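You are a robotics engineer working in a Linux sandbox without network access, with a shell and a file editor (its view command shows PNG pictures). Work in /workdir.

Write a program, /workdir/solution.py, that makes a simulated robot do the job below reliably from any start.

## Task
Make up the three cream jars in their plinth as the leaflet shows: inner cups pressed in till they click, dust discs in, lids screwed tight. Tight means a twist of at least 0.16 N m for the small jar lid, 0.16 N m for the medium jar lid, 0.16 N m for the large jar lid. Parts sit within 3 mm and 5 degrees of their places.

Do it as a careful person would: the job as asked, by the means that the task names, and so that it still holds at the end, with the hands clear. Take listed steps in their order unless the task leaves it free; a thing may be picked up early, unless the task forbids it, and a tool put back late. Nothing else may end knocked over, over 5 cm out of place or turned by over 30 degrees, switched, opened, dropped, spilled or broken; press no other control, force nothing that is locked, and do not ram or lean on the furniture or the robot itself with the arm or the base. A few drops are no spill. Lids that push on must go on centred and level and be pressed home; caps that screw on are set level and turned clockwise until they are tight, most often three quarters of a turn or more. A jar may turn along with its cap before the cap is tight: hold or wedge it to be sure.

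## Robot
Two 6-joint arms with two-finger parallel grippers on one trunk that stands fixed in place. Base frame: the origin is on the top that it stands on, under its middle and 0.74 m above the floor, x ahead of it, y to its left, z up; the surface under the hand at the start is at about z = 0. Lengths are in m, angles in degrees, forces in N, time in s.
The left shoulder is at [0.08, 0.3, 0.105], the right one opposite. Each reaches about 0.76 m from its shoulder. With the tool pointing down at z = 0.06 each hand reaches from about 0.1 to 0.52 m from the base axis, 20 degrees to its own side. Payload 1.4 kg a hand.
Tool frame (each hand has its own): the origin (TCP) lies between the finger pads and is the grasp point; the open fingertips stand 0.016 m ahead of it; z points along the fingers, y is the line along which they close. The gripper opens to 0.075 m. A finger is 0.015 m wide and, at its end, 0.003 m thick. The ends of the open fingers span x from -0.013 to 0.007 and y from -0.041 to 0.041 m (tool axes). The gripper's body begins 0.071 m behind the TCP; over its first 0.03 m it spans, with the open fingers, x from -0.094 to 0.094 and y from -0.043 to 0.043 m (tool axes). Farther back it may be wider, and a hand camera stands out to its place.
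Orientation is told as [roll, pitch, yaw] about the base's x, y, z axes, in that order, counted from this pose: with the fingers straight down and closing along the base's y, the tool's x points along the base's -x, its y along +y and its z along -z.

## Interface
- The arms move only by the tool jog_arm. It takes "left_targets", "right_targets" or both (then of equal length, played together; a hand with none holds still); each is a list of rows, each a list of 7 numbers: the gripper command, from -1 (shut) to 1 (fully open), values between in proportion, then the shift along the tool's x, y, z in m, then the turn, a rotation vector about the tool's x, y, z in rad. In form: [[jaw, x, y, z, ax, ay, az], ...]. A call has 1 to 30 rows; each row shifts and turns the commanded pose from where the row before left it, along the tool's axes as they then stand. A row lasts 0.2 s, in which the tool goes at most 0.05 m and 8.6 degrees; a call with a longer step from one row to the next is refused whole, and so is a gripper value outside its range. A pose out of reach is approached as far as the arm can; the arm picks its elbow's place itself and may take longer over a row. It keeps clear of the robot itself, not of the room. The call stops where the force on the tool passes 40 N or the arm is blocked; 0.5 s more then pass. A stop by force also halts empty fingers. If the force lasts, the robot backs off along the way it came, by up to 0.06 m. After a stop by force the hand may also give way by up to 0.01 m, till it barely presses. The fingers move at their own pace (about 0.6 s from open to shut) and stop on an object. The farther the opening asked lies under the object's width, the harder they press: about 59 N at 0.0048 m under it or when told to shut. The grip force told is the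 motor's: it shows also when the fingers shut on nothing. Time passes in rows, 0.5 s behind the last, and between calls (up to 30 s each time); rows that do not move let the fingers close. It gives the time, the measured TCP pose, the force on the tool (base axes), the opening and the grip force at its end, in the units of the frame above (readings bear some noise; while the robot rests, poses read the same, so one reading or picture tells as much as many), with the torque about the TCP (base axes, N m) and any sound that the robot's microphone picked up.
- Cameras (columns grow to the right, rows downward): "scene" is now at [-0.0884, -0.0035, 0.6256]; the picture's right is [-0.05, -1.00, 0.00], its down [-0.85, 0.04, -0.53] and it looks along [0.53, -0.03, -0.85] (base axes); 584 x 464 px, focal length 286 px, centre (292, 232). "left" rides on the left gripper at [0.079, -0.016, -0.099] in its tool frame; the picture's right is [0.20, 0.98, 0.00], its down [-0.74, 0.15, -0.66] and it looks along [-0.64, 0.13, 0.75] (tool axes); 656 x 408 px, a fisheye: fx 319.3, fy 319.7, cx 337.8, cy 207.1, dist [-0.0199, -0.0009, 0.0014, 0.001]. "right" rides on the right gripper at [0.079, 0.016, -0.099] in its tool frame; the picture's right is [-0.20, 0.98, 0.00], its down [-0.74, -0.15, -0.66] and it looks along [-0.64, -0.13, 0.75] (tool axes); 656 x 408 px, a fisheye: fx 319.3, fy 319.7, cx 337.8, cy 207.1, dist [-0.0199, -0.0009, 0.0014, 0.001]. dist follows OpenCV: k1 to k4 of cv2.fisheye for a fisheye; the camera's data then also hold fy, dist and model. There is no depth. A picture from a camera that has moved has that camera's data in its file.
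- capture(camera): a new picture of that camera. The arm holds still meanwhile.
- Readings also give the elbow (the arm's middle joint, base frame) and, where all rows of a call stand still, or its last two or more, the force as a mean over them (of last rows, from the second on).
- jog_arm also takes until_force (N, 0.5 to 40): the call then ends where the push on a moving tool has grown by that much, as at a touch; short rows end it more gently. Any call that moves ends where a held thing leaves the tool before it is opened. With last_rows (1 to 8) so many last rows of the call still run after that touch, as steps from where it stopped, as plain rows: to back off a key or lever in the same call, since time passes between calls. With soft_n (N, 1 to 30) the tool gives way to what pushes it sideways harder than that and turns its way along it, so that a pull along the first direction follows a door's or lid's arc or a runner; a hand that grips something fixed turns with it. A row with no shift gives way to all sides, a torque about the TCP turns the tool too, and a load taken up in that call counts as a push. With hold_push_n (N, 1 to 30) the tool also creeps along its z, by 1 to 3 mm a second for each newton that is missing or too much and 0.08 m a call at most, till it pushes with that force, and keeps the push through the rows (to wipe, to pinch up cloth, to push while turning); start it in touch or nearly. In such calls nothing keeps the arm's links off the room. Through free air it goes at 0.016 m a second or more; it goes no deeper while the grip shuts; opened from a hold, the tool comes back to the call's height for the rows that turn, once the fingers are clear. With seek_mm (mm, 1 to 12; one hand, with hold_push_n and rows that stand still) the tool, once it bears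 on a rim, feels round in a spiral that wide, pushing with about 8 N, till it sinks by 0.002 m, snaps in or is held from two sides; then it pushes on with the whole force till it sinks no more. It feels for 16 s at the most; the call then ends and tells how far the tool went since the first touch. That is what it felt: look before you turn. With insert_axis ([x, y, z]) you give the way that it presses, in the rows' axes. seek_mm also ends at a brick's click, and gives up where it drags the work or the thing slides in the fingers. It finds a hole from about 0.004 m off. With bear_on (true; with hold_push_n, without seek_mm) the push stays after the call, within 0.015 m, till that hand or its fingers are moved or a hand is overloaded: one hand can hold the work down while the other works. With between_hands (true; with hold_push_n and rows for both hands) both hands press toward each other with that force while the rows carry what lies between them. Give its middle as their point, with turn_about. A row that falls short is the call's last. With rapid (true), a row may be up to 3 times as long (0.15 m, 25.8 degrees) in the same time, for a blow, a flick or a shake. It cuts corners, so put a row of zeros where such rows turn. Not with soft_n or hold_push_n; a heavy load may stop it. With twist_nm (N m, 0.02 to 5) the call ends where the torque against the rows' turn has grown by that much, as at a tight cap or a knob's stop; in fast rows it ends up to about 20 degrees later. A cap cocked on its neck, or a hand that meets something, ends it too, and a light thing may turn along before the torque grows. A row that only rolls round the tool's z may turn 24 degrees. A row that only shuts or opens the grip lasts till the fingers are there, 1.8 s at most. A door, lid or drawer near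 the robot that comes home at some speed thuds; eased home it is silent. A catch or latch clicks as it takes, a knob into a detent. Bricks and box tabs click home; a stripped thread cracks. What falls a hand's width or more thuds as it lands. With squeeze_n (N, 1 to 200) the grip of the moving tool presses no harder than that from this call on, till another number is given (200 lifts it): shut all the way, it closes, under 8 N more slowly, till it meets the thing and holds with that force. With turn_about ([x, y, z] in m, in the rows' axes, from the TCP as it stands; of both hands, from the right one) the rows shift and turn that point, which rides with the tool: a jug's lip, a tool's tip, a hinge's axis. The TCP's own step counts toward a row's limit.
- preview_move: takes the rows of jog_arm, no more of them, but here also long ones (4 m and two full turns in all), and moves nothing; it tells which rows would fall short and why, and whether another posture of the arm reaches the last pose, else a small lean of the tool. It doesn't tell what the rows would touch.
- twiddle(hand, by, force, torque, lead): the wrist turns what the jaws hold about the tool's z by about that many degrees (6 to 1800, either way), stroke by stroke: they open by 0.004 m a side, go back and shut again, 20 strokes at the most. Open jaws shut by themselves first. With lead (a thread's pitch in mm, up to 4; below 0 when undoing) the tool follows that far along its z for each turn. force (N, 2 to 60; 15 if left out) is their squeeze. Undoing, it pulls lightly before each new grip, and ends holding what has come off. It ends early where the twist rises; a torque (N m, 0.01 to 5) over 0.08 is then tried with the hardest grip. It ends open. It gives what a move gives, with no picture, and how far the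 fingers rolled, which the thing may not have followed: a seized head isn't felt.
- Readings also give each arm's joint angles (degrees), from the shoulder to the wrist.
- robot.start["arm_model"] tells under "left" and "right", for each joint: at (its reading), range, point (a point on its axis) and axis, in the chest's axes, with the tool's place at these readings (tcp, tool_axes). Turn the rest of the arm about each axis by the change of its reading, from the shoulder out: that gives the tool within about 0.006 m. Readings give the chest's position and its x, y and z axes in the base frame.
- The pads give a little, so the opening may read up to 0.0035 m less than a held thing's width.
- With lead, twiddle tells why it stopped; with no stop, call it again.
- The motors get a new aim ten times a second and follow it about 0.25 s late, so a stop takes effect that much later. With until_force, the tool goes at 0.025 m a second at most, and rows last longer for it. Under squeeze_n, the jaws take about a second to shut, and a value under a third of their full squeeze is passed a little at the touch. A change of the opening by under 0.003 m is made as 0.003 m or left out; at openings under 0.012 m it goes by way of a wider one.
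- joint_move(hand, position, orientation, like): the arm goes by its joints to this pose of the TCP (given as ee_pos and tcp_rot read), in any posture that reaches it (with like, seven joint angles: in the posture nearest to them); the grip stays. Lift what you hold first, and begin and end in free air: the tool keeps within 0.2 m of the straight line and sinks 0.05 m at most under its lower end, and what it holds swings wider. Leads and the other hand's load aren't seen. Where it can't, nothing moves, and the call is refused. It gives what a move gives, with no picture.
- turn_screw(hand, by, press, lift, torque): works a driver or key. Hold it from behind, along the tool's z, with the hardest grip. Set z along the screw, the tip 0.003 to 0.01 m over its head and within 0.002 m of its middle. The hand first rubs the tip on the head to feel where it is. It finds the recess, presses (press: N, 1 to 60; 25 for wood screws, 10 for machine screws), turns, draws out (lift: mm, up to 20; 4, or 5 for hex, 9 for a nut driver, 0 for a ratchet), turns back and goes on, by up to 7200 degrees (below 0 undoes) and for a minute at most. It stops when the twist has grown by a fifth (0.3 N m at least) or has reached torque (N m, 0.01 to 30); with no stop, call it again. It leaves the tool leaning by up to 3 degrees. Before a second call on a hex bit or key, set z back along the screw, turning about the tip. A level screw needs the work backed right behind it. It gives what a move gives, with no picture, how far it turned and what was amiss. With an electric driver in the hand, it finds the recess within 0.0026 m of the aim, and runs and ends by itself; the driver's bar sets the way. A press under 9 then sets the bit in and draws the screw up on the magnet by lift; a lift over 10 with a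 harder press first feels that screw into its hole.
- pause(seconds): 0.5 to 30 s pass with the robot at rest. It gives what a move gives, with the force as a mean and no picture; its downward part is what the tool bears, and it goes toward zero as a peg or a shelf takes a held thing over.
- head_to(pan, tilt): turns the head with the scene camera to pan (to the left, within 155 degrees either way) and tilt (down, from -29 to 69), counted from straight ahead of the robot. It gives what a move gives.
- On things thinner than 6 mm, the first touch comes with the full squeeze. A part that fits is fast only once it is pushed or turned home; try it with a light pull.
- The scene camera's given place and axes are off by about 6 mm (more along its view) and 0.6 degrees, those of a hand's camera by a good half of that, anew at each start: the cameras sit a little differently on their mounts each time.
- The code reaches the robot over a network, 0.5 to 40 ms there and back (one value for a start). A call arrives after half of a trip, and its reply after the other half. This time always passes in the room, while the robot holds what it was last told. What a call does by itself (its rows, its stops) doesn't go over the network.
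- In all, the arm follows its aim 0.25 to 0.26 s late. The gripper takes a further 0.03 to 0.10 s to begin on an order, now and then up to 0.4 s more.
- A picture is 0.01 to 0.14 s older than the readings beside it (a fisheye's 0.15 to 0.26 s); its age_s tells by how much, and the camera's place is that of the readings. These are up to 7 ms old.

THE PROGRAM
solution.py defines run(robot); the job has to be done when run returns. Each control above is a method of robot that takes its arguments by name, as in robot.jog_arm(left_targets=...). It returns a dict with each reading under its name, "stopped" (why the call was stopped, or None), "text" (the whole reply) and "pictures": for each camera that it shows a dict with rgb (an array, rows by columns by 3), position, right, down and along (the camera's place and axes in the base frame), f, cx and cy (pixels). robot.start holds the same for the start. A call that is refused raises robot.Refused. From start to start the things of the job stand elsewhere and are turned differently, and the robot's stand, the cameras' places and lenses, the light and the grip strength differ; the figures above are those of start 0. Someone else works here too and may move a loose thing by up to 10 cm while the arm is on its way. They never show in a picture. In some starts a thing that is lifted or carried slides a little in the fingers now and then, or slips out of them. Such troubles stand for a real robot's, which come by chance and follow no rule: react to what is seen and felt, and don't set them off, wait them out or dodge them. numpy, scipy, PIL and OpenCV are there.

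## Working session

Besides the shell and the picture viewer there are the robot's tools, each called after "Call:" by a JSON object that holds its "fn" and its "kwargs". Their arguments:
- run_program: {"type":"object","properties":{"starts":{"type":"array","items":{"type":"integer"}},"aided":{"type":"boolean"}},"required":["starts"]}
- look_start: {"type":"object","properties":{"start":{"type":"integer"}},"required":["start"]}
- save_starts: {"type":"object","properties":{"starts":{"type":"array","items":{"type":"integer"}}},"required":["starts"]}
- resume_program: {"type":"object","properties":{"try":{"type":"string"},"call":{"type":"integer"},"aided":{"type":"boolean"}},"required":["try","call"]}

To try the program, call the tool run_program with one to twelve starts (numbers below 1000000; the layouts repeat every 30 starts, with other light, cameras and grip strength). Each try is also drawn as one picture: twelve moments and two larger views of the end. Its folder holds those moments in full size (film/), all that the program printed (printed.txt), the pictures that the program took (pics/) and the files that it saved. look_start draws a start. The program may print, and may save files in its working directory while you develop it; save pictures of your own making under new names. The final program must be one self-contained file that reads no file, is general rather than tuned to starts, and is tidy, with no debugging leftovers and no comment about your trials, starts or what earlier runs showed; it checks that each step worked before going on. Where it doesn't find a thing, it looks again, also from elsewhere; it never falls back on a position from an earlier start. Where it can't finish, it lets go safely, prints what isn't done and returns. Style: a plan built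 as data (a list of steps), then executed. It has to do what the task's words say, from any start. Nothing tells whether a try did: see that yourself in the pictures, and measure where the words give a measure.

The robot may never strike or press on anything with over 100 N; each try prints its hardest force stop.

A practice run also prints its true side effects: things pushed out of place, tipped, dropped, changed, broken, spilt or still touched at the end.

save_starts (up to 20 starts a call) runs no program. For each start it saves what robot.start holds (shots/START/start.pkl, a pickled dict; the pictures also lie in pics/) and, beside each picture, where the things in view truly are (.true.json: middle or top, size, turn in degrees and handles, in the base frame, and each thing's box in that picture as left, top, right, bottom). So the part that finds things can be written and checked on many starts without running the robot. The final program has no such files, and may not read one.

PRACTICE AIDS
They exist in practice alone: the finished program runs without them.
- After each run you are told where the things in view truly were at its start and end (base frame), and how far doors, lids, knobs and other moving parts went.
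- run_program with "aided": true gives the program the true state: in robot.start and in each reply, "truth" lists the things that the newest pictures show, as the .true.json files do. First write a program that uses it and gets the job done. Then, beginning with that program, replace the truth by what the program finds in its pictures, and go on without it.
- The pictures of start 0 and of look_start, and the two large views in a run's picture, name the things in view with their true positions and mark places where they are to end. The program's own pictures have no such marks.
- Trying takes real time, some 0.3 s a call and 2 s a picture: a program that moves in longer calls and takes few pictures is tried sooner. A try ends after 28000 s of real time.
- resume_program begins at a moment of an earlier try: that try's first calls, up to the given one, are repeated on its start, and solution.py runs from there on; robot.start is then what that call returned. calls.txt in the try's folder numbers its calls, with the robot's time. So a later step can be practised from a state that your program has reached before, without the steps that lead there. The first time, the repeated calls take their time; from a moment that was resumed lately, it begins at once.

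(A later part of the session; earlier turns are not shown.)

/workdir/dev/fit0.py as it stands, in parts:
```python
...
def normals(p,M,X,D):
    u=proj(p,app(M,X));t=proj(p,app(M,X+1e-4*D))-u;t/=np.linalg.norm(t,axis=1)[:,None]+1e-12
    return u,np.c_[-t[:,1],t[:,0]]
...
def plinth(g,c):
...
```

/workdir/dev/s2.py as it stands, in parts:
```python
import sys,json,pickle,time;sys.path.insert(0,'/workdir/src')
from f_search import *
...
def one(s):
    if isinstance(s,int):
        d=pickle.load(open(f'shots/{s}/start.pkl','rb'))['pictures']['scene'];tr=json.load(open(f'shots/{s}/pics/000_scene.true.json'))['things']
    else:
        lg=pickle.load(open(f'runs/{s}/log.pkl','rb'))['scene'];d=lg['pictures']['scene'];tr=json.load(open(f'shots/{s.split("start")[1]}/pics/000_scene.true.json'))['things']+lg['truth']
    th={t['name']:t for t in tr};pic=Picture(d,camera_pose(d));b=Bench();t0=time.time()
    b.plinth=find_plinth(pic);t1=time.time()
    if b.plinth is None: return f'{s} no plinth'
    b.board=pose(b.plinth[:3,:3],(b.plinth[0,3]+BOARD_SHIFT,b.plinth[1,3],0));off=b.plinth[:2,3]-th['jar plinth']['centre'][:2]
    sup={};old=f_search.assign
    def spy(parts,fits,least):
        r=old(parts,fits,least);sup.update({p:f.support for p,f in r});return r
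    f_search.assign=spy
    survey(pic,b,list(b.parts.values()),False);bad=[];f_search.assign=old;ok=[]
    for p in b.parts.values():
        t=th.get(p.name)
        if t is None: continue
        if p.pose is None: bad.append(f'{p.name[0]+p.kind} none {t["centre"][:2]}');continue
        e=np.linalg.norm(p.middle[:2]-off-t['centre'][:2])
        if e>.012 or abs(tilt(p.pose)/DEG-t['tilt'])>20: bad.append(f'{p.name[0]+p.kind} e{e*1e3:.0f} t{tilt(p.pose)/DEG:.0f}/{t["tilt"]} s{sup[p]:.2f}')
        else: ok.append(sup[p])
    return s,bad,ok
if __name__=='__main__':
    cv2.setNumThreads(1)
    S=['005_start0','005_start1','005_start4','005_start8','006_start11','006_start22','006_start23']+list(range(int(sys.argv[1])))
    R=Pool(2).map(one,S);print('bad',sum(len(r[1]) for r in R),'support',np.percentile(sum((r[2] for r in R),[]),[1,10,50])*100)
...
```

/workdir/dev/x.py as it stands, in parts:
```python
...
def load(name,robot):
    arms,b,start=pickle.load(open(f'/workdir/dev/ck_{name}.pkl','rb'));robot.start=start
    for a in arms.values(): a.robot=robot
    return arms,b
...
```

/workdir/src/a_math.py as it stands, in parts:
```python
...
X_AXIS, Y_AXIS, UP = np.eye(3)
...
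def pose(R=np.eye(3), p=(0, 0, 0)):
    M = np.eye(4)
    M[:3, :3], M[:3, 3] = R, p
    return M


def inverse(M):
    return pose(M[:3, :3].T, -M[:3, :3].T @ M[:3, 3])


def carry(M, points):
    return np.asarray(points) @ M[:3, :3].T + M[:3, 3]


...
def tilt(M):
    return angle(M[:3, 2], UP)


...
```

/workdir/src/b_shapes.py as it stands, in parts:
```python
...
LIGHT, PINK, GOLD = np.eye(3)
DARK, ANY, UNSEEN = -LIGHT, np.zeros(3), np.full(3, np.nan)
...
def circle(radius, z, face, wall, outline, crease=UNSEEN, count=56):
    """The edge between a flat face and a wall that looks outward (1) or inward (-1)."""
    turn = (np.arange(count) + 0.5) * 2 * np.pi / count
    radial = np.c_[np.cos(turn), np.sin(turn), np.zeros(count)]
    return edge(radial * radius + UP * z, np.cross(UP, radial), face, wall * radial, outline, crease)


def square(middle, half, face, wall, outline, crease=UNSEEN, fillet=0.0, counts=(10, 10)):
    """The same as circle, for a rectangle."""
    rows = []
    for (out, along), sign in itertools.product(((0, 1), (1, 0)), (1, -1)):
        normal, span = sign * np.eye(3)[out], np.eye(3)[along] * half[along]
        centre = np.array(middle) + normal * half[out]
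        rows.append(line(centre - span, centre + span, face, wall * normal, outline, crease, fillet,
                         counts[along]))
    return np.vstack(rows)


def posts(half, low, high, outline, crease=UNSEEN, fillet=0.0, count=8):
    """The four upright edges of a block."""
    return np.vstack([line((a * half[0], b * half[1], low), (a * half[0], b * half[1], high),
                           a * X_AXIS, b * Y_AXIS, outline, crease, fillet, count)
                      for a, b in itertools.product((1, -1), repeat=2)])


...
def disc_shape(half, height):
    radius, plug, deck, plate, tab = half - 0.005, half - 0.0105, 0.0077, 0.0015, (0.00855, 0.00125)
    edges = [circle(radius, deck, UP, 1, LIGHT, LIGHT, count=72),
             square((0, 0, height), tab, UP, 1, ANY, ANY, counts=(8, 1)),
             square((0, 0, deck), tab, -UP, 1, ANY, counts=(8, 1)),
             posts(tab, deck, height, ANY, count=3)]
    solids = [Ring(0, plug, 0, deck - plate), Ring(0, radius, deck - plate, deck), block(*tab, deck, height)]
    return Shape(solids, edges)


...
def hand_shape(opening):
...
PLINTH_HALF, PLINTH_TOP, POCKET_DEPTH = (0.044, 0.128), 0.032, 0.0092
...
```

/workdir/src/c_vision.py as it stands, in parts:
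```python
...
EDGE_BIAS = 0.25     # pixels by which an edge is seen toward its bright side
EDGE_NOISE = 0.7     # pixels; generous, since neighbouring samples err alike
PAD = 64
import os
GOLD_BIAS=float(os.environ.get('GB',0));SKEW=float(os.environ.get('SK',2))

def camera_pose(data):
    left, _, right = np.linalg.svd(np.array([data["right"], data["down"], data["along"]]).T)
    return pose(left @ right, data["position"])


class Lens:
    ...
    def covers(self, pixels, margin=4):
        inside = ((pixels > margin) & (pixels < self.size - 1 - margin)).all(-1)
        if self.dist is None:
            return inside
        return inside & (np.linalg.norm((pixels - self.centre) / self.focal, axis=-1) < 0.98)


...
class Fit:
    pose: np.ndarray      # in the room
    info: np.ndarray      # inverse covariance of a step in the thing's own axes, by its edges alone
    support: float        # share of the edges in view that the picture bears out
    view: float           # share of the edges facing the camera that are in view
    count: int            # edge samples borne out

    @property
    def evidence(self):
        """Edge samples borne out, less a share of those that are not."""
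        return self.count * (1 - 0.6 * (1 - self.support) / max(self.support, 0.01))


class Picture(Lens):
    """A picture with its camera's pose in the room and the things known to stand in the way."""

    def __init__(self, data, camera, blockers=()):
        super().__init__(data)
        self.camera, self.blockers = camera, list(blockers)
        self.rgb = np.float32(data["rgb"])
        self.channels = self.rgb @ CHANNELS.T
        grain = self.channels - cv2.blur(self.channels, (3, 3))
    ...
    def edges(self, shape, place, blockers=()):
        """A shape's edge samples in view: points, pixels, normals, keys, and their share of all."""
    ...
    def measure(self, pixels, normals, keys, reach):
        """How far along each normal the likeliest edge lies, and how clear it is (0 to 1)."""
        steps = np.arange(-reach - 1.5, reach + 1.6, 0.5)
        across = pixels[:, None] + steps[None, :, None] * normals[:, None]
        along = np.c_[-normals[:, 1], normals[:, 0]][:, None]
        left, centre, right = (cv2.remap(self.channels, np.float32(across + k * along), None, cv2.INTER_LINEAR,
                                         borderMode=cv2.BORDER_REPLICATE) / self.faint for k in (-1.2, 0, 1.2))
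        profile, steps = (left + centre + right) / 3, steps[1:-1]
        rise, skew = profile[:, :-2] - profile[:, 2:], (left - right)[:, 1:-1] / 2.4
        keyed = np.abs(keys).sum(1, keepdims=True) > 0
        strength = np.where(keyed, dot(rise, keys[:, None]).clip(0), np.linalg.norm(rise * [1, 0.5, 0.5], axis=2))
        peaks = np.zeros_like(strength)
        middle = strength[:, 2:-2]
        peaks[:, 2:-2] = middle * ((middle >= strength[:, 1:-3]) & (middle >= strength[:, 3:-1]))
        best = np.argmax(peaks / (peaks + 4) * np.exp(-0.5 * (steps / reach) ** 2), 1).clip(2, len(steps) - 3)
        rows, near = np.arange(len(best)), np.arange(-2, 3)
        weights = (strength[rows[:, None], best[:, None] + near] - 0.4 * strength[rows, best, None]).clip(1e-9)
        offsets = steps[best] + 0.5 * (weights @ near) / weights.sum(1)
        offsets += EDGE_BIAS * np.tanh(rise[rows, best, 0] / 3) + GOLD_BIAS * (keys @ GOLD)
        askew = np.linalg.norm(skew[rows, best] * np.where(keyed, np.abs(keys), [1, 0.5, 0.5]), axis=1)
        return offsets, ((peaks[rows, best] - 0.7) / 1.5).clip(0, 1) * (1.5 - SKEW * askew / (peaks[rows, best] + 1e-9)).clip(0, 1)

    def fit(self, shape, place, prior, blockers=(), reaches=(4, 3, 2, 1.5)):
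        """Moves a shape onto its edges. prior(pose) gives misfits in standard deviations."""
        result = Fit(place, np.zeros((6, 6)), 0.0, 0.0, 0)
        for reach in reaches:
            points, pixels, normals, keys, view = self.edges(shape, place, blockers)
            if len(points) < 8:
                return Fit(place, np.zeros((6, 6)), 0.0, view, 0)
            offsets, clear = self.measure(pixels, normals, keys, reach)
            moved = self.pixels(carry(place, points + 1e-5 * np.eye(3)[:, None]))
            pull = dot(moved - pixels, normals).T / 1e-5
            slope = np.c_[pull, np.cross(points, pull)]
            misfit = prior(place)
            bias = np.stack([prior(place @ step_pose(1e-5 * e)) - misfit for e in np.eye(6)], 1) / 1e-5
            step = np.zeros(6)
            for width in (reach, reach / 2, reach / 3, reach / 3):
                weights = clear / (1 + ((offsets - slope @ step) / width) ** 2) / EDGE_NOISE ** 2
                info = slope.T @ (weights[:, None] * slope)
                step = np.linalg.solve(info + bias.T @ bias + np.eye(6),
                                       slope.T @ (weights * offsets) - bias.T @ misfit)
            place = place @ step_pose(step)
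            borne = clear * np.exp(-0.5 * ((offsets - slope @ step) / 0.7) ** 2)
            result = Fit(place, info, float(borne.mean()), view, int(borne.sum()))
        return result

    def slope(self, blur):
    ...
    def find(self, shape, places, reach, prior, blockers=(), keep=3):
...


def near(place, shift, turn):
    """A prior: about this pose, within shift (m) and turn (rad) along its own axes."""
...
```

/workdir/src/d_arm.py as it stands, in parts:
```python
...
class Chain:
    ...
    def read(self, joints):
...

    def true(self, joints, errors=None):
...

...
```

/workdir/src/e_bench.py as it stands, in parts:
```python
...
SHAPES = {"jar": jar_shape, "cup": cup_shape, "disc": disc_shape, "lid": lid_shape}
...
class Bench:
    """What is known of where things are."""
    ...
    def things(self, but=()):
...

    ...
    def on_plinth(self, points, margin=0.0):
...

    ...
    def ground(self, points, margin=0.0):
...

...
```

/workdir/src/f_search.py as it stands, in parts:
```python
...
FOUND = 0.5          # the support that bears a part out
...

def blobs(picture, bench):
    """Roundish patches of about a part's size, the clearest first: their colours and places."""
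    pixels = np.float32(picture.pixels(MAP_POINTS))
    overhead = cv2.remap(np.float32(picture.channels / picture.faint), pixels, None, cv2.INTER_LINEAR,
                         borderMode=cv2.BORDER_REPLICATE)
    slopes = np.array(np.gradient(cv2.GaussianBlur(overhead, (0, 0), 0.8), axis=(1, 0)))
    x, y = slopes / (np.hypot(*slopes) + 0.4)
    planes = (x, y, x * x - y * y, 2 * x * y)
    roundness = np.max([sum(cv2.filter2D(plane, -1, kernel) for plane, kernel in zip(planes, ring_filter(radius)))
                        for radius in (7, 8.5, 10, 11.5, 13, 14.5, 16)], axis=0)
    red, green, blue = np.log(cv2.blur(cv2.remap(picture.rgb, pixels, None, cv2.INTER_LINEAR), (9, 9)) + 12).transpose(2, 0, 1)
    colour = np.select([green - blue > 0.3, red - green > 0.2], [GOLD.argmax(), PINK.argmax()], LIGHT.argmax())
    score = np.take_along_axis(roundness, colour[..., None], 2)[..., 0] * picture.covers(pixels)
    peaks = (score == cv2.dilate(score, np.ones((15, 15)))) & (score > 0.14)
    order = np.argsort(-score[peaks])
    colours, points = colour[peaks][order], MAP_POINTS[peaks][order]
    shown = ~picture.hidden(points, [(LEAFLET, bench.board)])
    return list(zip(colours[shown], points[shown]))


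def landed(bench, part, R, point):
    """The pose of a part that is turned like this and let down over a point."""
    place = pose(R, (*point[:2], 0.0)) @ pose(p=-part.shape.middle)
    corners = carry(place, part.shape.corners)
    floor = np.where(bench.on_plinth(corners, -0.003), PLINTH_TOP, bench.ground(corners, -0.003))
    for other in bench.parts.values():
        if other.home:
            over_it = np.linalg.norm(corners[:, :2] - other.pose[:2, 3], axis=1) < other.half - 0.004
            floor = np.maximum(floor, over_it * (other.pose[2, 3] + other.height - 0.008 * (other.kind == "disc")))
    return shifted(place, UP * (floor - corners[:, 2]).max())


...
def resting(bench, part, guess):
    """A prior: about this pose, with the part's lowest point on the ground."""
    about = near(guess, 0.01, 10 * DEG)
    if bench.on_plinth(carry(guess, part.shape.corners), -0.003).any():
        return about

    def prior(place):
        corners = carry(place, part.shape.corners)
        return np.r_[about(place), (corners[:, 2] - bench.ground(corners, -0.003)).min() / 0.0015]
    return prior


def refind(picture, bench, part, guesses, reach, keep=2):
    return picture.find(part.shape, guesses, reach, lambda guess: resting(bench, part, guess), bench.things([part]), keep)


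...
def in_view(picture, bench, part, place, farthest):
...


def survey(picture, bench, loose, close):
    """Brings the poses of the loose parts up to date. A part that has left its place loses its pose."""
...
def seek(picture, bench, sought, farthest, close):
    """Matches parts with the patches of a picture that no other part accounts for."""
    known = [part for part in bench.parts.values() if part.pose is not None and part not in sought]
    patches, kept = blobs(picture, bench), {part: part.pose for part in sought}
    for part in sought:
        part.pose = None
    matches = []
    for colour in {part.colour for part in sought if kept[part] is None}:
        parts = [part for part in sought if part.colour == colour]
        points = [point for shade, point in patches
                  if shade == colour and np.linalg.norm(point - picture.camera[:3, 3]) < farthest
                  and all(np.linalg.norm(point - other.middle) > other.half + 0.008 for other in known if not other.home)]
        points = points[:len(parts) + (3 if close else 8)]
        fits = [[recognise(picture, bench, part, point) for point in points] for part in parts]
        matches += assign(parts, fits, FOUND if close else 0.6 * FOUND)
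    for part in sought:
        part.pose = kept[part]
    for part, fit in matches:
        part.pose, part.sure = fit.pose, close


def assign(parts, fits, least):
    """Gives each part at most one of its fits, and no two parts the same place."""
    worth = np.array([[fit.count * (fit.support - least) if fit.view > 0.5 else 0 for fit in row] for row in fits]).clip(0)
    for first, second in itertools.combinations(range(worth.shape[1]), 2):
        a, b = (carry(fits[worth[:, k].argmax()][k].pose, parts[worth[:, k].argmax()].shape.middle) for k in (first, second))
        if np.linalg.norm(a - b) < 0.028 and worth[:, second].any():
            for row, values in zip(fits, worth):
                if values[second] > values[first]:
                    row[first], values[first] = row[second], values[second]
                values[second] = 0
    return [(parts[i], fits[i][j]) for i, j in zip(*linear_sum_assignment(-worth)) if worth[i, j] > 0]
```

```bash
cd /workdir; cat > dev/s4.py <<'E'
import sys,json,pickle,time;sys.path.insert(0,'/workdir/src')
from f_search import *
import f_search
from multiprocessing import Pool
np.set_printoptions(precision=2,suppress=True,linewidth=200)
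def one(s):
    lg=pickle.load(open(f'runs/{s}/log.pkl','rb'));tr=json.load(open(f'shots/{s.split("start")[1]}/pics/000_scene.true.json'))['things']
    th={t['name']:t for t in tr+lg['scene']['truth']};c=th['jar plinth']['centre'];out=[];bad=[];ps=[];tt=[]
    for k,e in list(enumerate(lg['log']))[::int(sys.argv[1])]:
        th.update({t['name']:t for t in e['truth']})
        b=Bench();b.plinth=pose(p=[c[0],c[1],PLINTH_TOP]);b.board=pose(p=[c[0]+.002,c[1],0]);cam=camera_pose(e['pic'])
        pic=Picture(e['pic'],cam,[(hand_shape(.075),e['pose'])])
        f=pic.find(PLINTH,[b.plinth@pose(rot(UP*t*DEG)) for t in(-7,-3.5,0,3.5,7)],.04,lambda g:near(g,.02,.1));f=pic.fit(PLINTH,f.pose,near(f.pose,.02,.1),(),(2,1.5));ps.append(f.support)
        if f.support<.45: continue
        C=b.plinth@inverse(f.pose);pic.camera=C@cam;pic.blockers=[(hand_shape(.075),C@e['pose'])]
        sup={};old=f_search.assign
        def spy(parts,fits,least):
            r=old(parts,fits,least);sup.update({p:f for p,f in r});return r
        f_search.assign=spy;t0=time.time();survey(pic,b,list(b.parts.values()),True);tt.append(time.time()-t0);f_search.assign=old
        for p in b.parts.values():
            t=th.get(p.name)
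            if not t: continue
            M=pose(rot(UP*t['yaw']*DEG),t['centre'])@pose(p=-p.shape.middle)
            if p.pose is None:
                if in_view(pic,b,p,M,.32) and pic.edges(p.shape,M,b.things([p]))[4]>.85: bad.append(f'{k}{p.name[0]+p.kind} none t{t["tilt"]}')
                continue
            er=np.linalg.norm(p.middle-t['centre']);dt=abs(tilt(p.pose)/DEG-t['tilt'])
            if er>.008 or dt>10: bad.append(f'{k}{p.name[0]+p.kind} e{er*1e3:.0f} t{tilt(p.pose)/DEG:.0f}/{t["tilt"]} s{sup[p].support:.2f} n{sup[p].count} v{sup[p].view:.1f}')
            else: out.append((p.kind,sup[p].support,er*1e3,dt))
    return s,bad,out,ps,tt
if __name__=='__main__':
    cv2.setNumThreads(1)
    R=Pool(2).map(one,['005_start0','005_start1','005_start4','005_start8','006_start11','006_start22','006_start23'],1)
    print('plinth',np.percentile(sum((r[3] for r in R),[]),[0,10,50]),'time',np.mean(sum((r[4] for r in R),[])))
    for k in SHAPES:
        v=np.array([o[1:] for r in R for o in r[2] if o[0]==k]);print(k,len(v),'sup',np.percentile(v[:,0],[2,10,50]),'err',np.percentile(v[:,1],[50,90]),'tilt',np.percentile(v[:,2],[50,90]))
    print(sum(len(r[1]) for r in R),'; '.join(f'{r[0][4:]}:'+', '.join(r[1]) for r in R if r[1]))
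E
export OMP_NUM_THREADS=1 OPENBLAS_NUM_THREADS=1; GB=0.5 SK=2 timeout 550 python3 dev/s4.py 3 | cut -c1-2500
```

```text
plinth [0.   0.   0.87] time 4.5469952039420605
jar 68 sup [0.64 0.71 0.8 ] err [3.26 5.21] tilt [0.55 1.72]
cup 114 sup [0.59 0.75 0.87] err [1.27 2.68] tilt [0.5  1.09]
disc 113 sup [0.71 0.81 0.87] err [1.55 2.94] tilt [1.61 2.19]
lid 28 sup [0.64 0.74 0.81] err [1.22 3.03] tilt [0.77 1.84]
345 start0:0scup e185 t84/0 s0.57 n40 v1.0, 0sdisc e411 t158/0 s0.54 n23 v1.0, 0ldisc e293 t128/0 s0.62 n29 v1.0, 3lcup e404 t76/21 s0.60 n58 v1.0, 3mdisc e125 t124/0 s0.70 n20 v0.6, 6scup e192 t83/0 s0.59 n39 v1.0, 6mcup e200 t84/0 s0.62 n30 v0.8, 6sdisc e125 t43/0 s0.64 n31 v1.0, 6ldisc e295 t138/0 s0.53 n24 v1.0, 9scup e264 t84/0 s0.60 n67 v0.7, 9mcup e228 t92/0 s0.59 n38 v1.0, 9sdisc e125 t42/0 s0.67 n32 v1.0, 9ldisc e290 t121/0 s0.63 n29 v1.0, 12scup e124 t108/0 s0.52 n80 v1.0, 12mcup e577 t87/0 s0.57 n23 v0.5, 12sdisc e189 t40/0 s0.75 n36 v1.0, 12mdisc e118 t133/0 s0.83 n21 v0.5, 12ldisc e362 t151/0 s0.70 n30 v1.0, 15scup e262 t91/0 s0.52 n30 v0.8, 15ldisc e270 t133/0 s0.65 n18 v0.6, 18mcup e20 t90/0 s0.75 n56 v0.7, 18lcup e263 t94/21 s0.56 n81 v0.9, 18sdisc e518 t154/0 s0.60 n25 v1.0, 21scup e222 t87/0 s0.67 n48 v1.0, 21mcup e322 t31/0 s0.56 n87 v1.0, 21mdisc e140 t125/0 s0.97 n25 v0.5, 24scup e208 t71/0 s0.55 n27 v0.7, 24mcup e333 t93/0 s0.65 n62 v1.0, 24lcup e374 t82/21 s0.58 n88 v1.0, 24ldisc e205 t128/0 s0.99 n27 v0.6, 27mcup e112 t90/0 s0.57 n55 v1.0, 27ldisc e173 t125/0 s0.84 n21 v0.6, 30mcup e104 t100/0 s0.51 n79 v1.0, 30lcup e167 t90/21 s0.75 n68 v0.9, 30ldisc e233 t50/0 s0.74 n41 v1.0, 33scup e699 t99/0 s0.54 n52 v1.0, 33ldisc e149 t139/0 s0.53 n14 v0.6, 36scup e456 t90/0 s0.71 n48 v0.7, 36mcup none t0, 36sdisc e201 t42/0 s0.80 n36 v0.9, 36ldisc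 e120 t43/0 s0.68 n32 v1.0, 39sdisc e127 t38/0 s0.75 n36 v1.0, 39mdisc e121 t37/0 s0.77 n36 v1.0, 39ldisc e547 t161/0 s0.69 n28 v1.0, 42scup e356 t81/0 s0.58 n55 v1.0, 42mcup e270 t179/0 s0.65 n46 v0.8, 42lcup e253 t33/21 s0.61 n83 v0.9, 45scup e208 t72/0 s0.53 n27 v0.7, 45mcup e304 t82/0 s0.66 n87 v0.9, 45lcup e252 t168/21 s0.54 n26 v0.6, 45sdisc e349 t39/0 s0.61 n29 v1.0, 45ldisc e205 t128/0 s0.89 n24 v0.6, 48mcup e169 t86/0 s0.53 n51 v1.0, 48mdisc e119 t43/0 s0.78 n38 v1.0, 48ldisc e294 t4/0 s0.73 n40 v0.5, 51scup e588 t97/0 s0.64 n43 v1.0; start1:0scup e146 t80/0 s0.68 n100 v1.0, 0mcup e285 t46/0 s0.58 n56 v1.0, 0sdisc e464 t148/0 s0.50 n20 v1.0, 0ldisc e180 t134/0 s0.98 n25 v0.6, 3mcup e300 t94/0 s0.54 n34 v0.9, 3mdisc e218 t128/0 s0.94 n24 v0.6, 3ldisc e112 t38/0 s0.81 n30 v0.8, 6sdisc e245 t47/0 s0.54 n24 v1.0, 6mdisc e194 t38/0 s0.78 n38 v1.0, 6ldisc e172 t33/0 s0.61 n27 v1.0, 9sdisc e184 t38/0 s0.72 n35 v1.0, 9mdisc e215 t134/0 s0.70 n17 v0.5, 15scup e131 t82/0 s0.57 n36 v0.9, 15mdisc e542 t155/0 s0.55 n23 v1.0, 15ldisc e171 t156/0 s0.56 n7 v0.5, 18scup e214 t178/0 s0.56 n50 v1.0, 18mcup e25
```

```bash
cd /workdir; python3 - <<'E'
s=open('src/c_vision.py').read()
s=s.replace("PAD = 64\nimport os\nGOLD_BIAS=float(os.environ.get('GB',0));SKEW=float(os.environ.get('SK',2))","PAD = 64").replace("SKEW * askew","2 * askew")
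s=s.replace("EDGE_NOISE = 0.7 ","GOLD_BIAS = 0.4      # pixels by which a gold thing looks smaller than it is\nEDGE_NOISE = 0.7 ")
open('src/c_vision.py','w').write(s)
s=open('src/f_search.py').read()
a=s.index("    red, green, blue = np.log");b=s.index("    score = np.take")
s=s[:a]+'''    colour = shades(cv2.blur(cv2.remap(picture.rgb, pixels, None, cv2.INTER_LINEAR), (9, 9)))
'''+s[b:]
s=s.replace("np.take_along_axis(roundness, colour[..., None], 2)[..., 0] * picture.covers(pixels)","np.take_along_axis(roundness, colour[..., None], 2)[..., 0] * (picture.covers(pixels) & (colour >= 0))")
s=s.replace('''def blobs(''','''def shades(rgb):
    """The colour key of the parts that each pixel could belong to, or -1."""
    red, green, blue = np.moveaxis(np.log(rgb + 12), -1, 0)
    return np.select([green - blue > 0.3, red - green > 0.17, (red > 4.1) & (red - green > -0.12)],
                     [GOLD.argmax(), PINK.argmax(), LIGHT.argmax()], -1)


def right_colour(picture, bench, part, place):
    """The share of a part's outline that the picture fills with its colour."""
    points = picture.edges(part.shape, place, bench.things([part]))[0]
    points = np.vstack([part.shape.middle + (points - part.shape.middle) * share for share in (0.5, 0.85)])
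    pixels = picture.pixels(carry(place, points))
    column, row = np.int32(pixels[picture.covers(pixels)]).T
    return np.mean(shades(picture.rgb[row, column]) == part.colour) if len(row) else 0.0


def blobs(''')
s=s.replace('''    return picture.find(part.shape, guesses, reach, lambda guess: resting(bench, part, guess), bench.things([part]), keep)
''','''    fit = picture.find(part.shape, guesses, reach, lambda guess: resting(bench, part, guess), bench.things([part]), keep)
    fit.support *= min(1.0, right_colour(picture, bench, part, fit.pose) / 0.85, fit.count / 45)
    return fit
''')
s=s.replace('''                  and all(np.linalg.norm(point - other.middle)''','''                  and not bench.on_plinth(point, -0.004) and all(np.linalg.norm(point - other.middle)''')
open('src/f_search.py','w').write(s)
s=open('dev/s4.py').read()
s=s.replace("v{sup[p].view:.1f}')","@{np.int32((p.middle-c)*1e3)}')")
open('dev/s4.py','w').write(s)
E
export OMP_NUM_THREADS=1 OPENBLAS_NUM_THREADS=1; timeout 550 python3 dev/s4.py 4 | cut -c1-2500
```

```text
plinth [0.   0.   0.87] time 4.752799172150461
jar 56 sup [0.62 0.71 0.8 ] err [2.45 5.14] tilt [0.54 1.48]
cup 83 sup [0.59 0.67 0.85] err [1.4  2.73] tilt [0.51 1.07]
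disc 86 sup [0.66 0.78 0.86] err [1.76 3.08] tilt [1.55 2.19]
lid 25 sup [0.63 0.66 0.77] err [2.   4.32] tilt [0.73 1.74]
128 start0:4scup e471 t71/0 s0.56 n55 @[-357  204   -1], 8scup e363 t75/0 s0.55 n53 @[-196   58   -2], 12scup e124 t108/0 s0.52 n80 @[ 34 348   1], 12mdisc e255 t45/0 s0.64 n41 @[128 309   2], 16ldisc e491 t37/0 s0.51 n48 @[-350   22   -2], 20scup e364 t79/0 s0.94 n55 @[-158    6   -3], 24scup e268 t81/0 s0.58 n77 @[-156  249   -3], 24lcup e235 t81/21 s0.60 n70 @[-161  112    5], 32scup e659 t73/0 s0.57 n56 @[-331 -237   -1], 36scup e456 t90/0 s0.71 n48 @[-307   70   -2], 36mcup none t0, 36sdisc e168 t154/0 s0.57 n33 @[-172  -42  -11], 40mdisc e147 t42/0 s0.78 n45 @[124 -91   3], 44scup e285 t24/0 s0.59 n72 @[ 92 -33   7], 48mcup e56 t113/0 s0.56 n54 @[-127  -25   13], 48ldisc e294 t4/0 s0.65 n40 @[-164  -42  -10]; start1:0mcup e285 t46/0 s0.58 n56 @[-199  213    5], 0ldisc e470 t46/0 s0.60 n36 @[-232  206    0], 8mdisc e237 t49/0 s0.65 n40 @[52 40  2], 20mcup e383 t81/0 s0.55 n54 @[101  74   9], 32scup e308 t84/0 s0.56 n53 @[-157 -229   -4], 36sdisc e96 t14/0 s0.61 n41 @[ -17 -186   -1], 40mcup e302 t179/0 s0.65 n52 @[  38 -133   25], 48sjar e296 t7/0 s0.53 n40 @[112  19  10]; start4:0lcup e299 t92/0 s0.50 n37 @[-255  236    5], 8mcup e69 t99/20 s0.67 n54 @[-155  -24    3], 8lcup e340 t34/0 s0.60 n92 @[101  32  16], 8ldisc e378 t163/0 s0.58 n28 @[-170   22  -10], 12scup e239 t26/0 s0.55 n76 @[107  91   8], 12mcup e263 t28/20 s0.58 n89 @[ 94 134  12], 12lcup e407 t23/0 s0.54 n71 @[182 -52   8], 16mcup e253 t179/20 s0.79 n49 @[ 71 -72   2], 20sdisc e394 t47/0 s0.58 n37 @[-108  323    0], 28scup e169 t90/0 s0.57 n54 @[-155  -20   -3], 32mcup e337 t28/20 s0.76 n70 @[181   2   9], 36scup e124 t81/0 s0.52 n53 @[-69  35   4], 36mcup none t20, 40scup e149 t97/0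 s0.53 n51 @[-122   -2    0], 40lcup e74 t81/0 s0.69 n52 @[-161  -22    4], 44scup e307 t30/0 s0.58 n84 @[115 -44   8], 44sdisc e272 t16/0 s0.60 n45 @[ 116 -219    0], 48scup e330 t39/0 s0.57 n87 @[154 -28   0], 48ldisc e339 t49/0 s0.53 n25 @[127 123   6]; start8:0mcup e152 t81/0 s0.62 n61 @[-111  146    8], 0mdisc e273 t42/0 s0.52 n30 @[-121   61    3], 8ldisc e195 t127/0 s0.50 n33 @[133  53  -1], 12sdisc e384 t49/0 s0.69 n42 @[131 -55   1], 12mdisc e453 t131/0 s0.51 n33 @[134 240  -3], 16scup e300 t80/0 s0.74 n56 @[-158 -162   -3], 16ldisc e251 t153/0 s0.57 n28 @[-151 -110   -9], 20sdisc e227 t2/0 s0.77 n71 @[ -30 -123   26], 20ldisc e355 t32/0 s0.66 n41 @[117 216   4], 24mcup e232 t31/0 s0.53 n84 @[ 95 -58  13], 28mcup e169 t96/0 s0.57 n54 @[-157 -170    2], 32sdisc e425 t44/0 s0.53 n36 @[ 133 -270    0]
```

```bash
cd /workdir; python3 - <<'E'
s=open('dev/s4.py').read()
s=s.replace("            else: out.append((p.kind,sup[p].support,er*1e3,dt))","""            else: out.append((p.kind+('L' if t['tilt']>50 else ''),sup[p].support,er*1e3,dt,sup[p].count))
            if (er>.008 or dt>10) and sup[p].support>.62:
                u=np.int32(pic.pixels(p.middle));im=cv2.resize(np.pad(np.uint8(pic.rgb),((60,60),(60,60),(0,0)))[u[1]+10:u[1]+110,u[0]+10:u[0]+110],None,fx=2,fy=2)
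                for q in pic.edges(p.shape,p.pose)[1]: cv2.circle(im,tuple(np.int32((q-u+50.5)*2)),1,(255,0,0),-1)
                cv2.putText(im,f'{p.name[0]+p.kind} {sup[p].support:.2f} {sup[p].count}',(2,14),0,.5,(255,255,0));IM.append(im)""")
s=s.replace("out=[];bad=[];","IM=[];out=[];bad=[];").replace("return s,bad,out,ps,tt","return s,bad,out,ps,tt,IM").replace("for k in SHAPES:","for k in [*SHAPES,'cupL']:").replace("'tilt',np","'n',np.percentile(v[:,3],[2,10,50]),'tilt',np")
s=s[:s.index("    print(sum(len(r[1])")]+"""    print(sum(len(r[1]) for r in R),sum('none' in x for r in R for x in r[1]));IM=sum((r[5] for r in R),[]);print(len(IM));IM=IM[:24]
    IM+=[np.zeros((200,200,3),np.uint8)]*(-len(IM)%6)
    if IM: cv2.imwrite('/tmp/m.png',np.vstack([np.hstack(IM[i:i+6]) for i in range(0,len(IM),6)])[...,::-1])
"""
open('dev/s4.py','w').write(s)
E
export OMP_NUM_THREADS=1 OPENBLAS_NUM_THREADS=1; timeout 550 python3 dev/s4.py 4 | cut -c1-2500
```

```text
plinth [0.   0.   0.87] time 4.809640249453093
jar 56 sup [0.62 0.71 0.8 ] err [2.45 5.14] n [ 63.2  72.5 101. ] tilt [0.54 1.48]
cup 80 sup [0.6  0.68 0.85] err [1.34 2.69] n [ 70.   87.7 120.5] tilt [0.51 1.05]
disc 86 sup [0.66 0.78 0.86] err [1.76 3.08] n [58.1 69.  89. ] tilt [1.55 2.19]
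lid 25 sup [0.63 0.66 0.77] err [2.   4.32] n [40.48 45.2  67.  ] tilt [0.73 1.74]
cupL 3 sup [0.61 0.64 0.78] err [2.46 2.99] n [51.16 51.8  55.  ] tilt [1.77 2.1 ]
128 6
51
```

View /tmp/m.png

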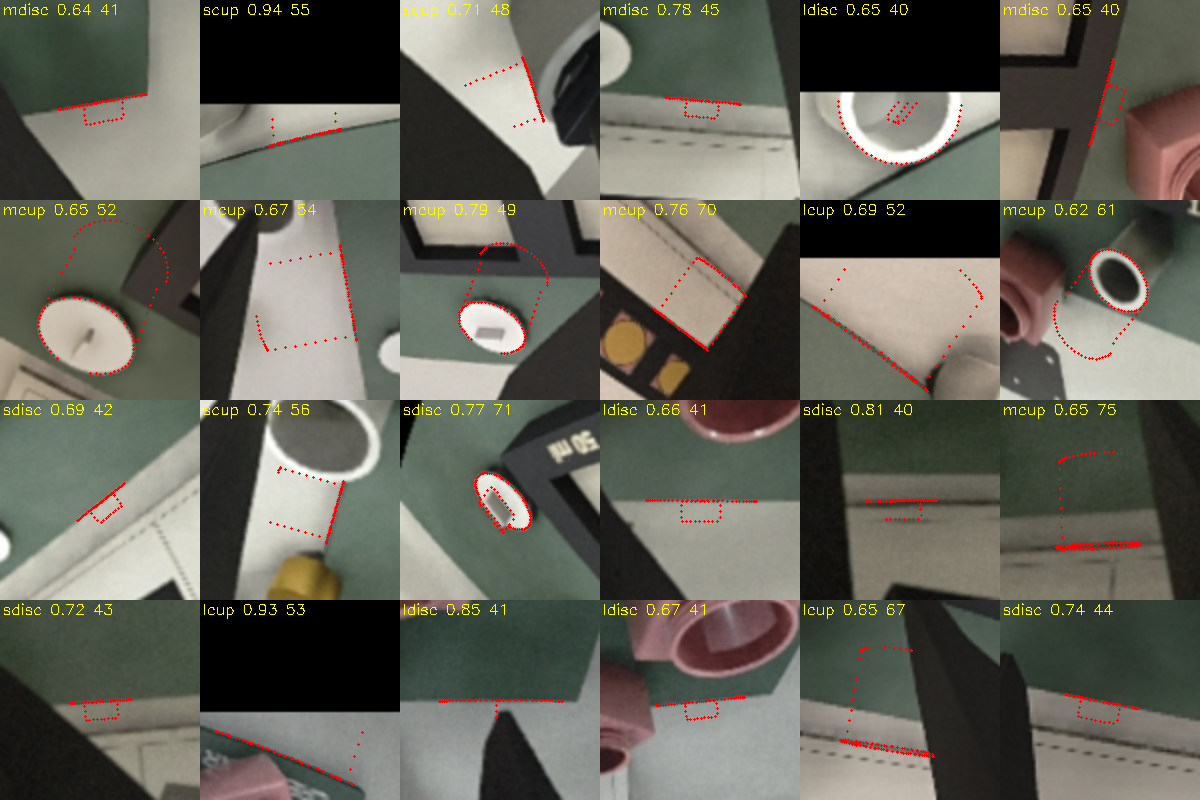

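```bash
cd /workdir; python3 - <<'E'
s=open('src/c_vision.py').read()
s=s.replace('''            result = Fit(place, info, float(borne.mean()), view, int(borne.sum()))
        return result
''','''        return Fit(place, info, float(borne @ shares(pixels)), view, int(borne.sum()))
''').replace('''        result = Fit(place, np.zeros((6, 6)), 0.0, 0.0, 0)
''','')
s=s.replace('''class Picture(Lens):''','''def shares(pixels):
    """How much of a contour's length each of its samples stands for."""
    apart = ((pixels[:, None] - pixels) ** 2).sum(2)
    lengths = 1 / np.exp(-apart / (0.004 * apart.max() + 1e-9)).sum(1)
    return lengths / lengths.sum()


class Picture(Lens):''')
open('src/c_vision.py','w').write(s)
s=open('src/f_search.py').read()
a=s.index('    points = picture.edges(part.shape, place, bench.things([part]))[0]');b=s.index("def blobs")
s=s[:a]+'''    pixels = picture.edges(part.shape, place, bench.things([part]))[1]
    if len(pixels) < 8:
        return 0.0
    weights = shares(pixels)
    inside = [np.int32(pixels + (weights @ pixels - pixels) * share + 0.5) for share in (0.15, 0.45)]
    return np.mean([weights @ (shades(picture.rgb[at[:, 1], at[:, 0]]) == part.colour) for at in inside])


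'''+s[b:]
s=s.replace('''    floor = np.where(bench.on_plinth(corners, -0.003), PLINTH_TOP, bench.ground(corners, -0.003))
''','''    floor = np.where(bench.on_plinth(corners) & bench.on_plinth(point), PLINTH_TOP, bench.ground(corners, -0.003))
''').replace("if bench.on_plinth(carry(guess, part.shape.corners), -0.003).any():","if bench.on_plinth(carry(guess, part.shape.middle)):").replace("fit.count / 45","fit.count / 40")
open('src/f_search.py','w').write(s)
E
export OMP_NUM_THREADS=1 OPENBLAS_NUM_THREADS=1; timeout 550 python3 dev/s4.py 4 | cut -c1-2500; python3 dev/s2.py 6 v
```

```text
plinth [0.   0.   0.87] time 4.842571288981336
jar 56 sup [0.66 0.71 0.83] err [2.5  4.99] n [ 63.2  72.5 101. ] tilt [0.53 1.48]
cup 81 sup [0.55 0.66 0.85] err [1.33 2.68] n [ 70.  88. 120.] tilt [0.51 1.05]
disc 87 sup [0.66 0.81 0.88] err [1.75 3.15] n [58.16 69.   89.  ] tilt [1.54 2.18]
lid 25 sup [0.62 0.69 0.8 ] err [2.12 4.32] n [39.48 45.2  67.  ] tilt [0.75 1.74]
cupL 3 sup [0.68 0.71 0.84] err [2.46 2.99] n [51.16 51.8  55.  ] tilt [1.77 2.1 ]
76 7
22
bad 0 support [61. 71. 83.]
```

View /tmp/m.png

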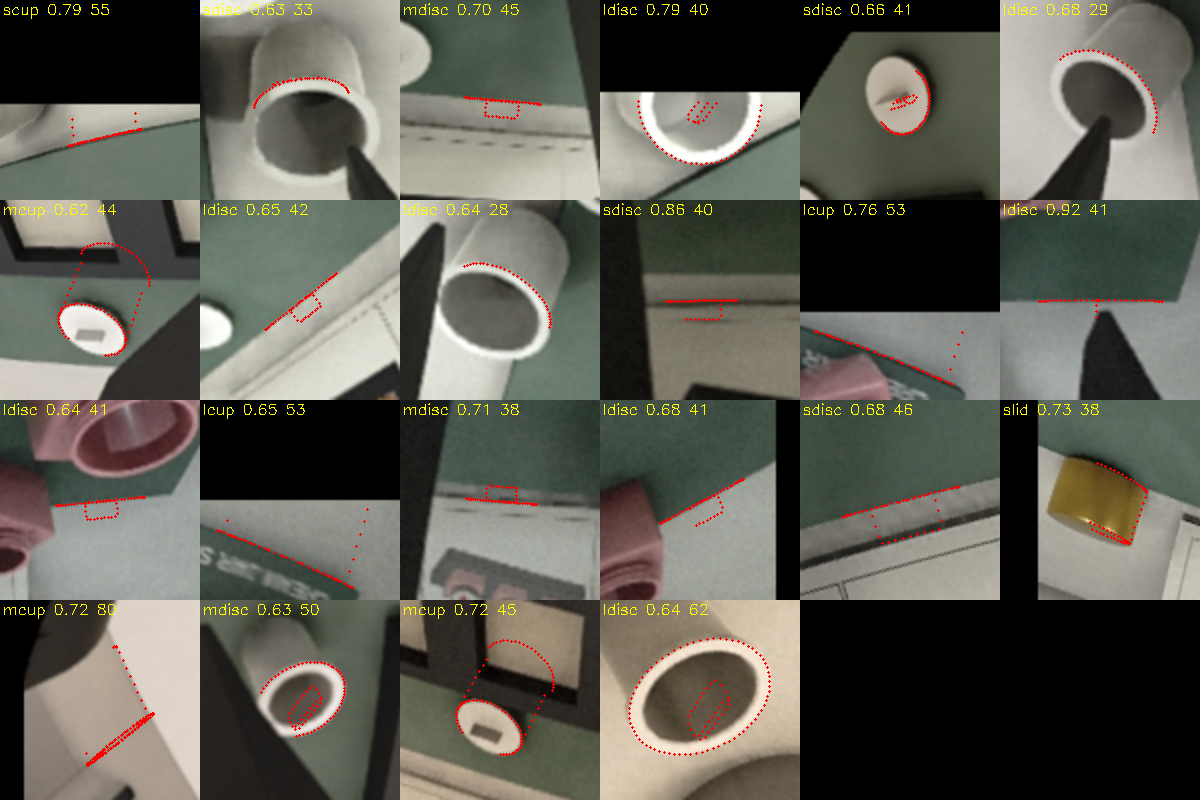

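```bash
cd /workdir; python3 - <<'E'
s=open('src/c_vision.py').read()
s=s.replace('''    count: int            # edge samples borne out
''','''    count: int            # edge samples borne out
    breadth: float = 0.0  # the support across the way that the fewest of these edges run
''')
s=s.replace('''        return Fit(place, info, float(borne @ shares(pixels)), view, int(borne.sum()))
''','''        lengths = borne * shares(pixels)
        breadth = np.linalg.eigvalsh(normals.T @ (lengths[:, None] * normals))[0]
        return Fit(place, info, float(lengths.sum()), view, int(borne.sum()), float(breadth))
''')
open('src/c_vision.py','w').write(s)
s=open('src/b_shapes.py').read()
s=s.replace('''             posts(tab, deck, height, ANY, count=3)]
''','''             posts(tab, deck, height, ANY, count=3),
             underside(radius, deck - plate), underside(plug, 0)]
''')
s=s.replace('''def square(''','''def underside(radius, z):
    """A circle that counts only when it is seen from below."""
    rows = circle(radius, z, -UP, 1, LIGHT, LIGHT)
    rows[:, 9:12] = 0.05 * rows[:, 9:12] - UP
    return rows


def square(''')
open('src/b_shapes.py','w').write(s)
s=open('src/f_search.py').read()
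s=s.replace("    fit.support *= min(1.0, right","    fit.support = min(fit.support, 3.5 * fit.breadth)\n    fit.support *= min(1.0, right")
s=s.replace("if fit.view > 0.5 else 0","if fit.view > 0.65 else 0").replace("matches += assign(parts, fits, FOUND if close else 0.6 * FOUND)","matches += assign(parts, fits, 0.6 if close else 0.35)")
open('src/f_search.py','w').write(s)
E
export OMP_NUM_THREADS=1 OPENBLAS_NUM_THREADS=1; timeout 550 python3 dev/s4.py 4 | cut -c1-2500; python3 dev/s2.py 30 v
```

```text
plinth [0.   0.   0.87] time 5.190939139812551
jar 52 sup [0.66 0.71 0.83] err [2.7  4.92] n [ 70.08  80.3  103.  ] tilt [0.53 1.26]
cup 70 sup [0.63 0.71 0.86] err [1.29 2.62] n [ 86.14  93.9  124.  ] tilt [0.51 1.05]
disc 85 sup [0.64 0.81 0.88] err [1.75 3.18] n [59.  70.4 89. ] tilt [1.54 2.19]
lid 20 sup [0.66 0.7  0.8 ] err [2.13 4.75] n [59.52 63.8  73.  ] tilt [0.7  1.56]
cupL 3 sup [0.68 0.71 0.84] err [2.46 2.99] n [51.16 51.8  55.  ] tilt [1.77 2.1 ]
23 16
5
bad 32 support [53. 70. 83.]
6:slid e77 t8/17 s0.47,mlid e102 t3/10 s0.75,llid none [0.419, -0.405]; 7:ljar none [0.25, 0.435]; 9:slid e98 t36/17 s0.68,mlid e101 t4/0 s0.73,llid none [0.35, -0.407]; 10:ljar none [0.255, 0.389]; 12:slid e5 t171/0 s0.66; 14:sjar none [0.215, 0.369],ljar none [0.264, 0.459]; 16:slid e131 t4/18 s0.55,mlid none [0.357, -0.457]; 18:slid none [0.246, -0.399],mlid e15 t75/0 s0.44; 19:sjar e102 t19/0 s0.43,ljar none [0.31, 0.419]; 22:llid none [0.336, -0.436]; 23:llid none [0.392, -0.478]; 24:sjar e3 t96/0 s0.80,slid none [0.177, -0.345]; 25:scup e10 t25/0 s0.72,slid e250 t7/16 s0.76,mlid e172 t2/0 s0.75,llid none [0.365, -0.412]; 26:mcup e94 t167/0 s0.91,lcup e92 t178/0 s0.73; 27:ljar none [0.268, 0.4]; 28:mcup e138 t168/0 s0.93,lcup e138 t169/0 s0.70,slid e10 t154/17 s0.66,mlid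 e17 t135/0 s0.89
```

View /tmp/m.png

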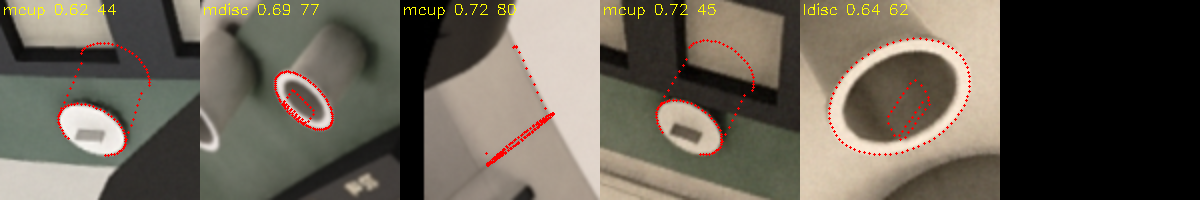

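```bash
cd /workdir; ls src; cat src/f_search.py | sed -n 95,175p
```

```text
__pycache__
a_math.py
b_shapes.py
c_vision.py
d_arm.py
e_bench.py
f_eyes.py
f_search.py
        fallen += [rot(X_AXIS * np.pi) @ spin for spin in spins]
    return ([landed(bench, part, lean @ spin, point) for lean in leans for spin in spins],
            [landed(bench, part, R, point) for R in fallen])


def resting(bench, part, guess):
    """A prior: about this pose, with the part's lowest point on the ground."""
    about = near(guess, 0.01, 10 * DEG)
    if bench.on_plinth(carry(guess, part.shape.middle)):
        return about

    def prior(place):
        corners = carry(place, part.shape.corners)
        return np.r_[about(place), (corners[:, 2] - bench.ground(corners, -0.003)).min() / 0.0015]
    return prior


def refind(picture, bench, part, guesses, reach, keep=2):
    fit = picture.find(part.shape, guesses, reach, lambda guess: resting(bench, part, guess), bench.things([part]), keep)
    fit.support = min(fit.support, 3.5 * fit.breadth)
    fit.support *= min(1.0, right_colour(picture, bench, part, fit.pose) / 0.85, fit.count / 40)
    return fit


def recognise(picture, bench, part, point):
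    """Fits a part near a point, however it stands or lies."""
    standing, fallen = (refind(picture, bench, part, guesses, 0.02) for guesses in stances(bench, part, point))
    return fallen if fallen.evidence > standing.evidence + 10 and fallen.support > standing.support + 0.05 else standing


def in_view(picture, bench, part, place, farthest):
    return (np.linalg.norm(place[:3, 3] - picture.camera[:3, 3]) < farthest
            and picture.edges(part.shape, place, bench.things([part]))[4] > 0.6)


def survey(picture, bench, loose, close):
    """Brings the poses of the loose parts up to date. A part that has left its place loses its pose."""
    farthest, confirmed = 0.34 if close else 1.5, []
    for part in loose:
        if part.pose is None or not in_view(picture, bench, part, part.pose, farthest):
            continue
        if part.sure:
            fit = refind(picture, bench, part, [part.pose], 0.01)
            fit = fit if fit.support > FOUND * (1.2 if close else 0.8) else None
        else:
            fit = None
        if fit is None and close:
            fit = recognise(picture, bench, part, part.middle)
            fit = fit if fit.support > 1.2 * FOUND else None
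        if fit is not None:
            confirmed.append(part)
        if close or fit is None:
            part.pose, part.sure = fit and fit.pose, fit is not None
    if any(part.pose is None for part in loose):
        seek(picture, bench, [part for part in loose if part not in confirmed], farthest, close)


def seek(picture, bench, sought, farthest, close):
    """Matches parts with the patches of a picture that no other part accounts for."""
    known = [part for part in bench.parts.values() if part.pose is not None and part not in sought]
    patches, kept = blobs(picture, bench), {part: part.pose for part in sought}
    for part in sought:
        part.pose = None
    matches = []
    for colour in {part.colour for part in sought if kept[part] is None}:
        parts = [part for part in sought if part.colour == colour]
        points = [point for shade, point in patches
                  if shade == colour and np.linalg.norm(point - picture.camera[:3, 3]) < farthest
                  and not bench.on_plinth(point, -0.004) and all(np.linalg.norm(point - other.middle) > other.half + 0.008 for other in known if not other.home)]
        points = points[:len(parts) + (3 if close else 8)]
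        fits = [[recognise(picture, bench, part, point) for point in points] for part in parts]
        matches += assign(parts, fits, 0.6 if close else 0.35)
    for part in sought:
        part.pose = kept[part]
    for part, fit in matches:
        part.pose, part.sure = fit.pose, close


def assign(parts, fits, least):
    """Gives each part at most one of its fits, and no two parts the same place."""
    worth = np.array([[fit.count * (fit.support - least) if fit.view > 0.65 else 0 for fit in row] for row in fits]).clip(0)
```

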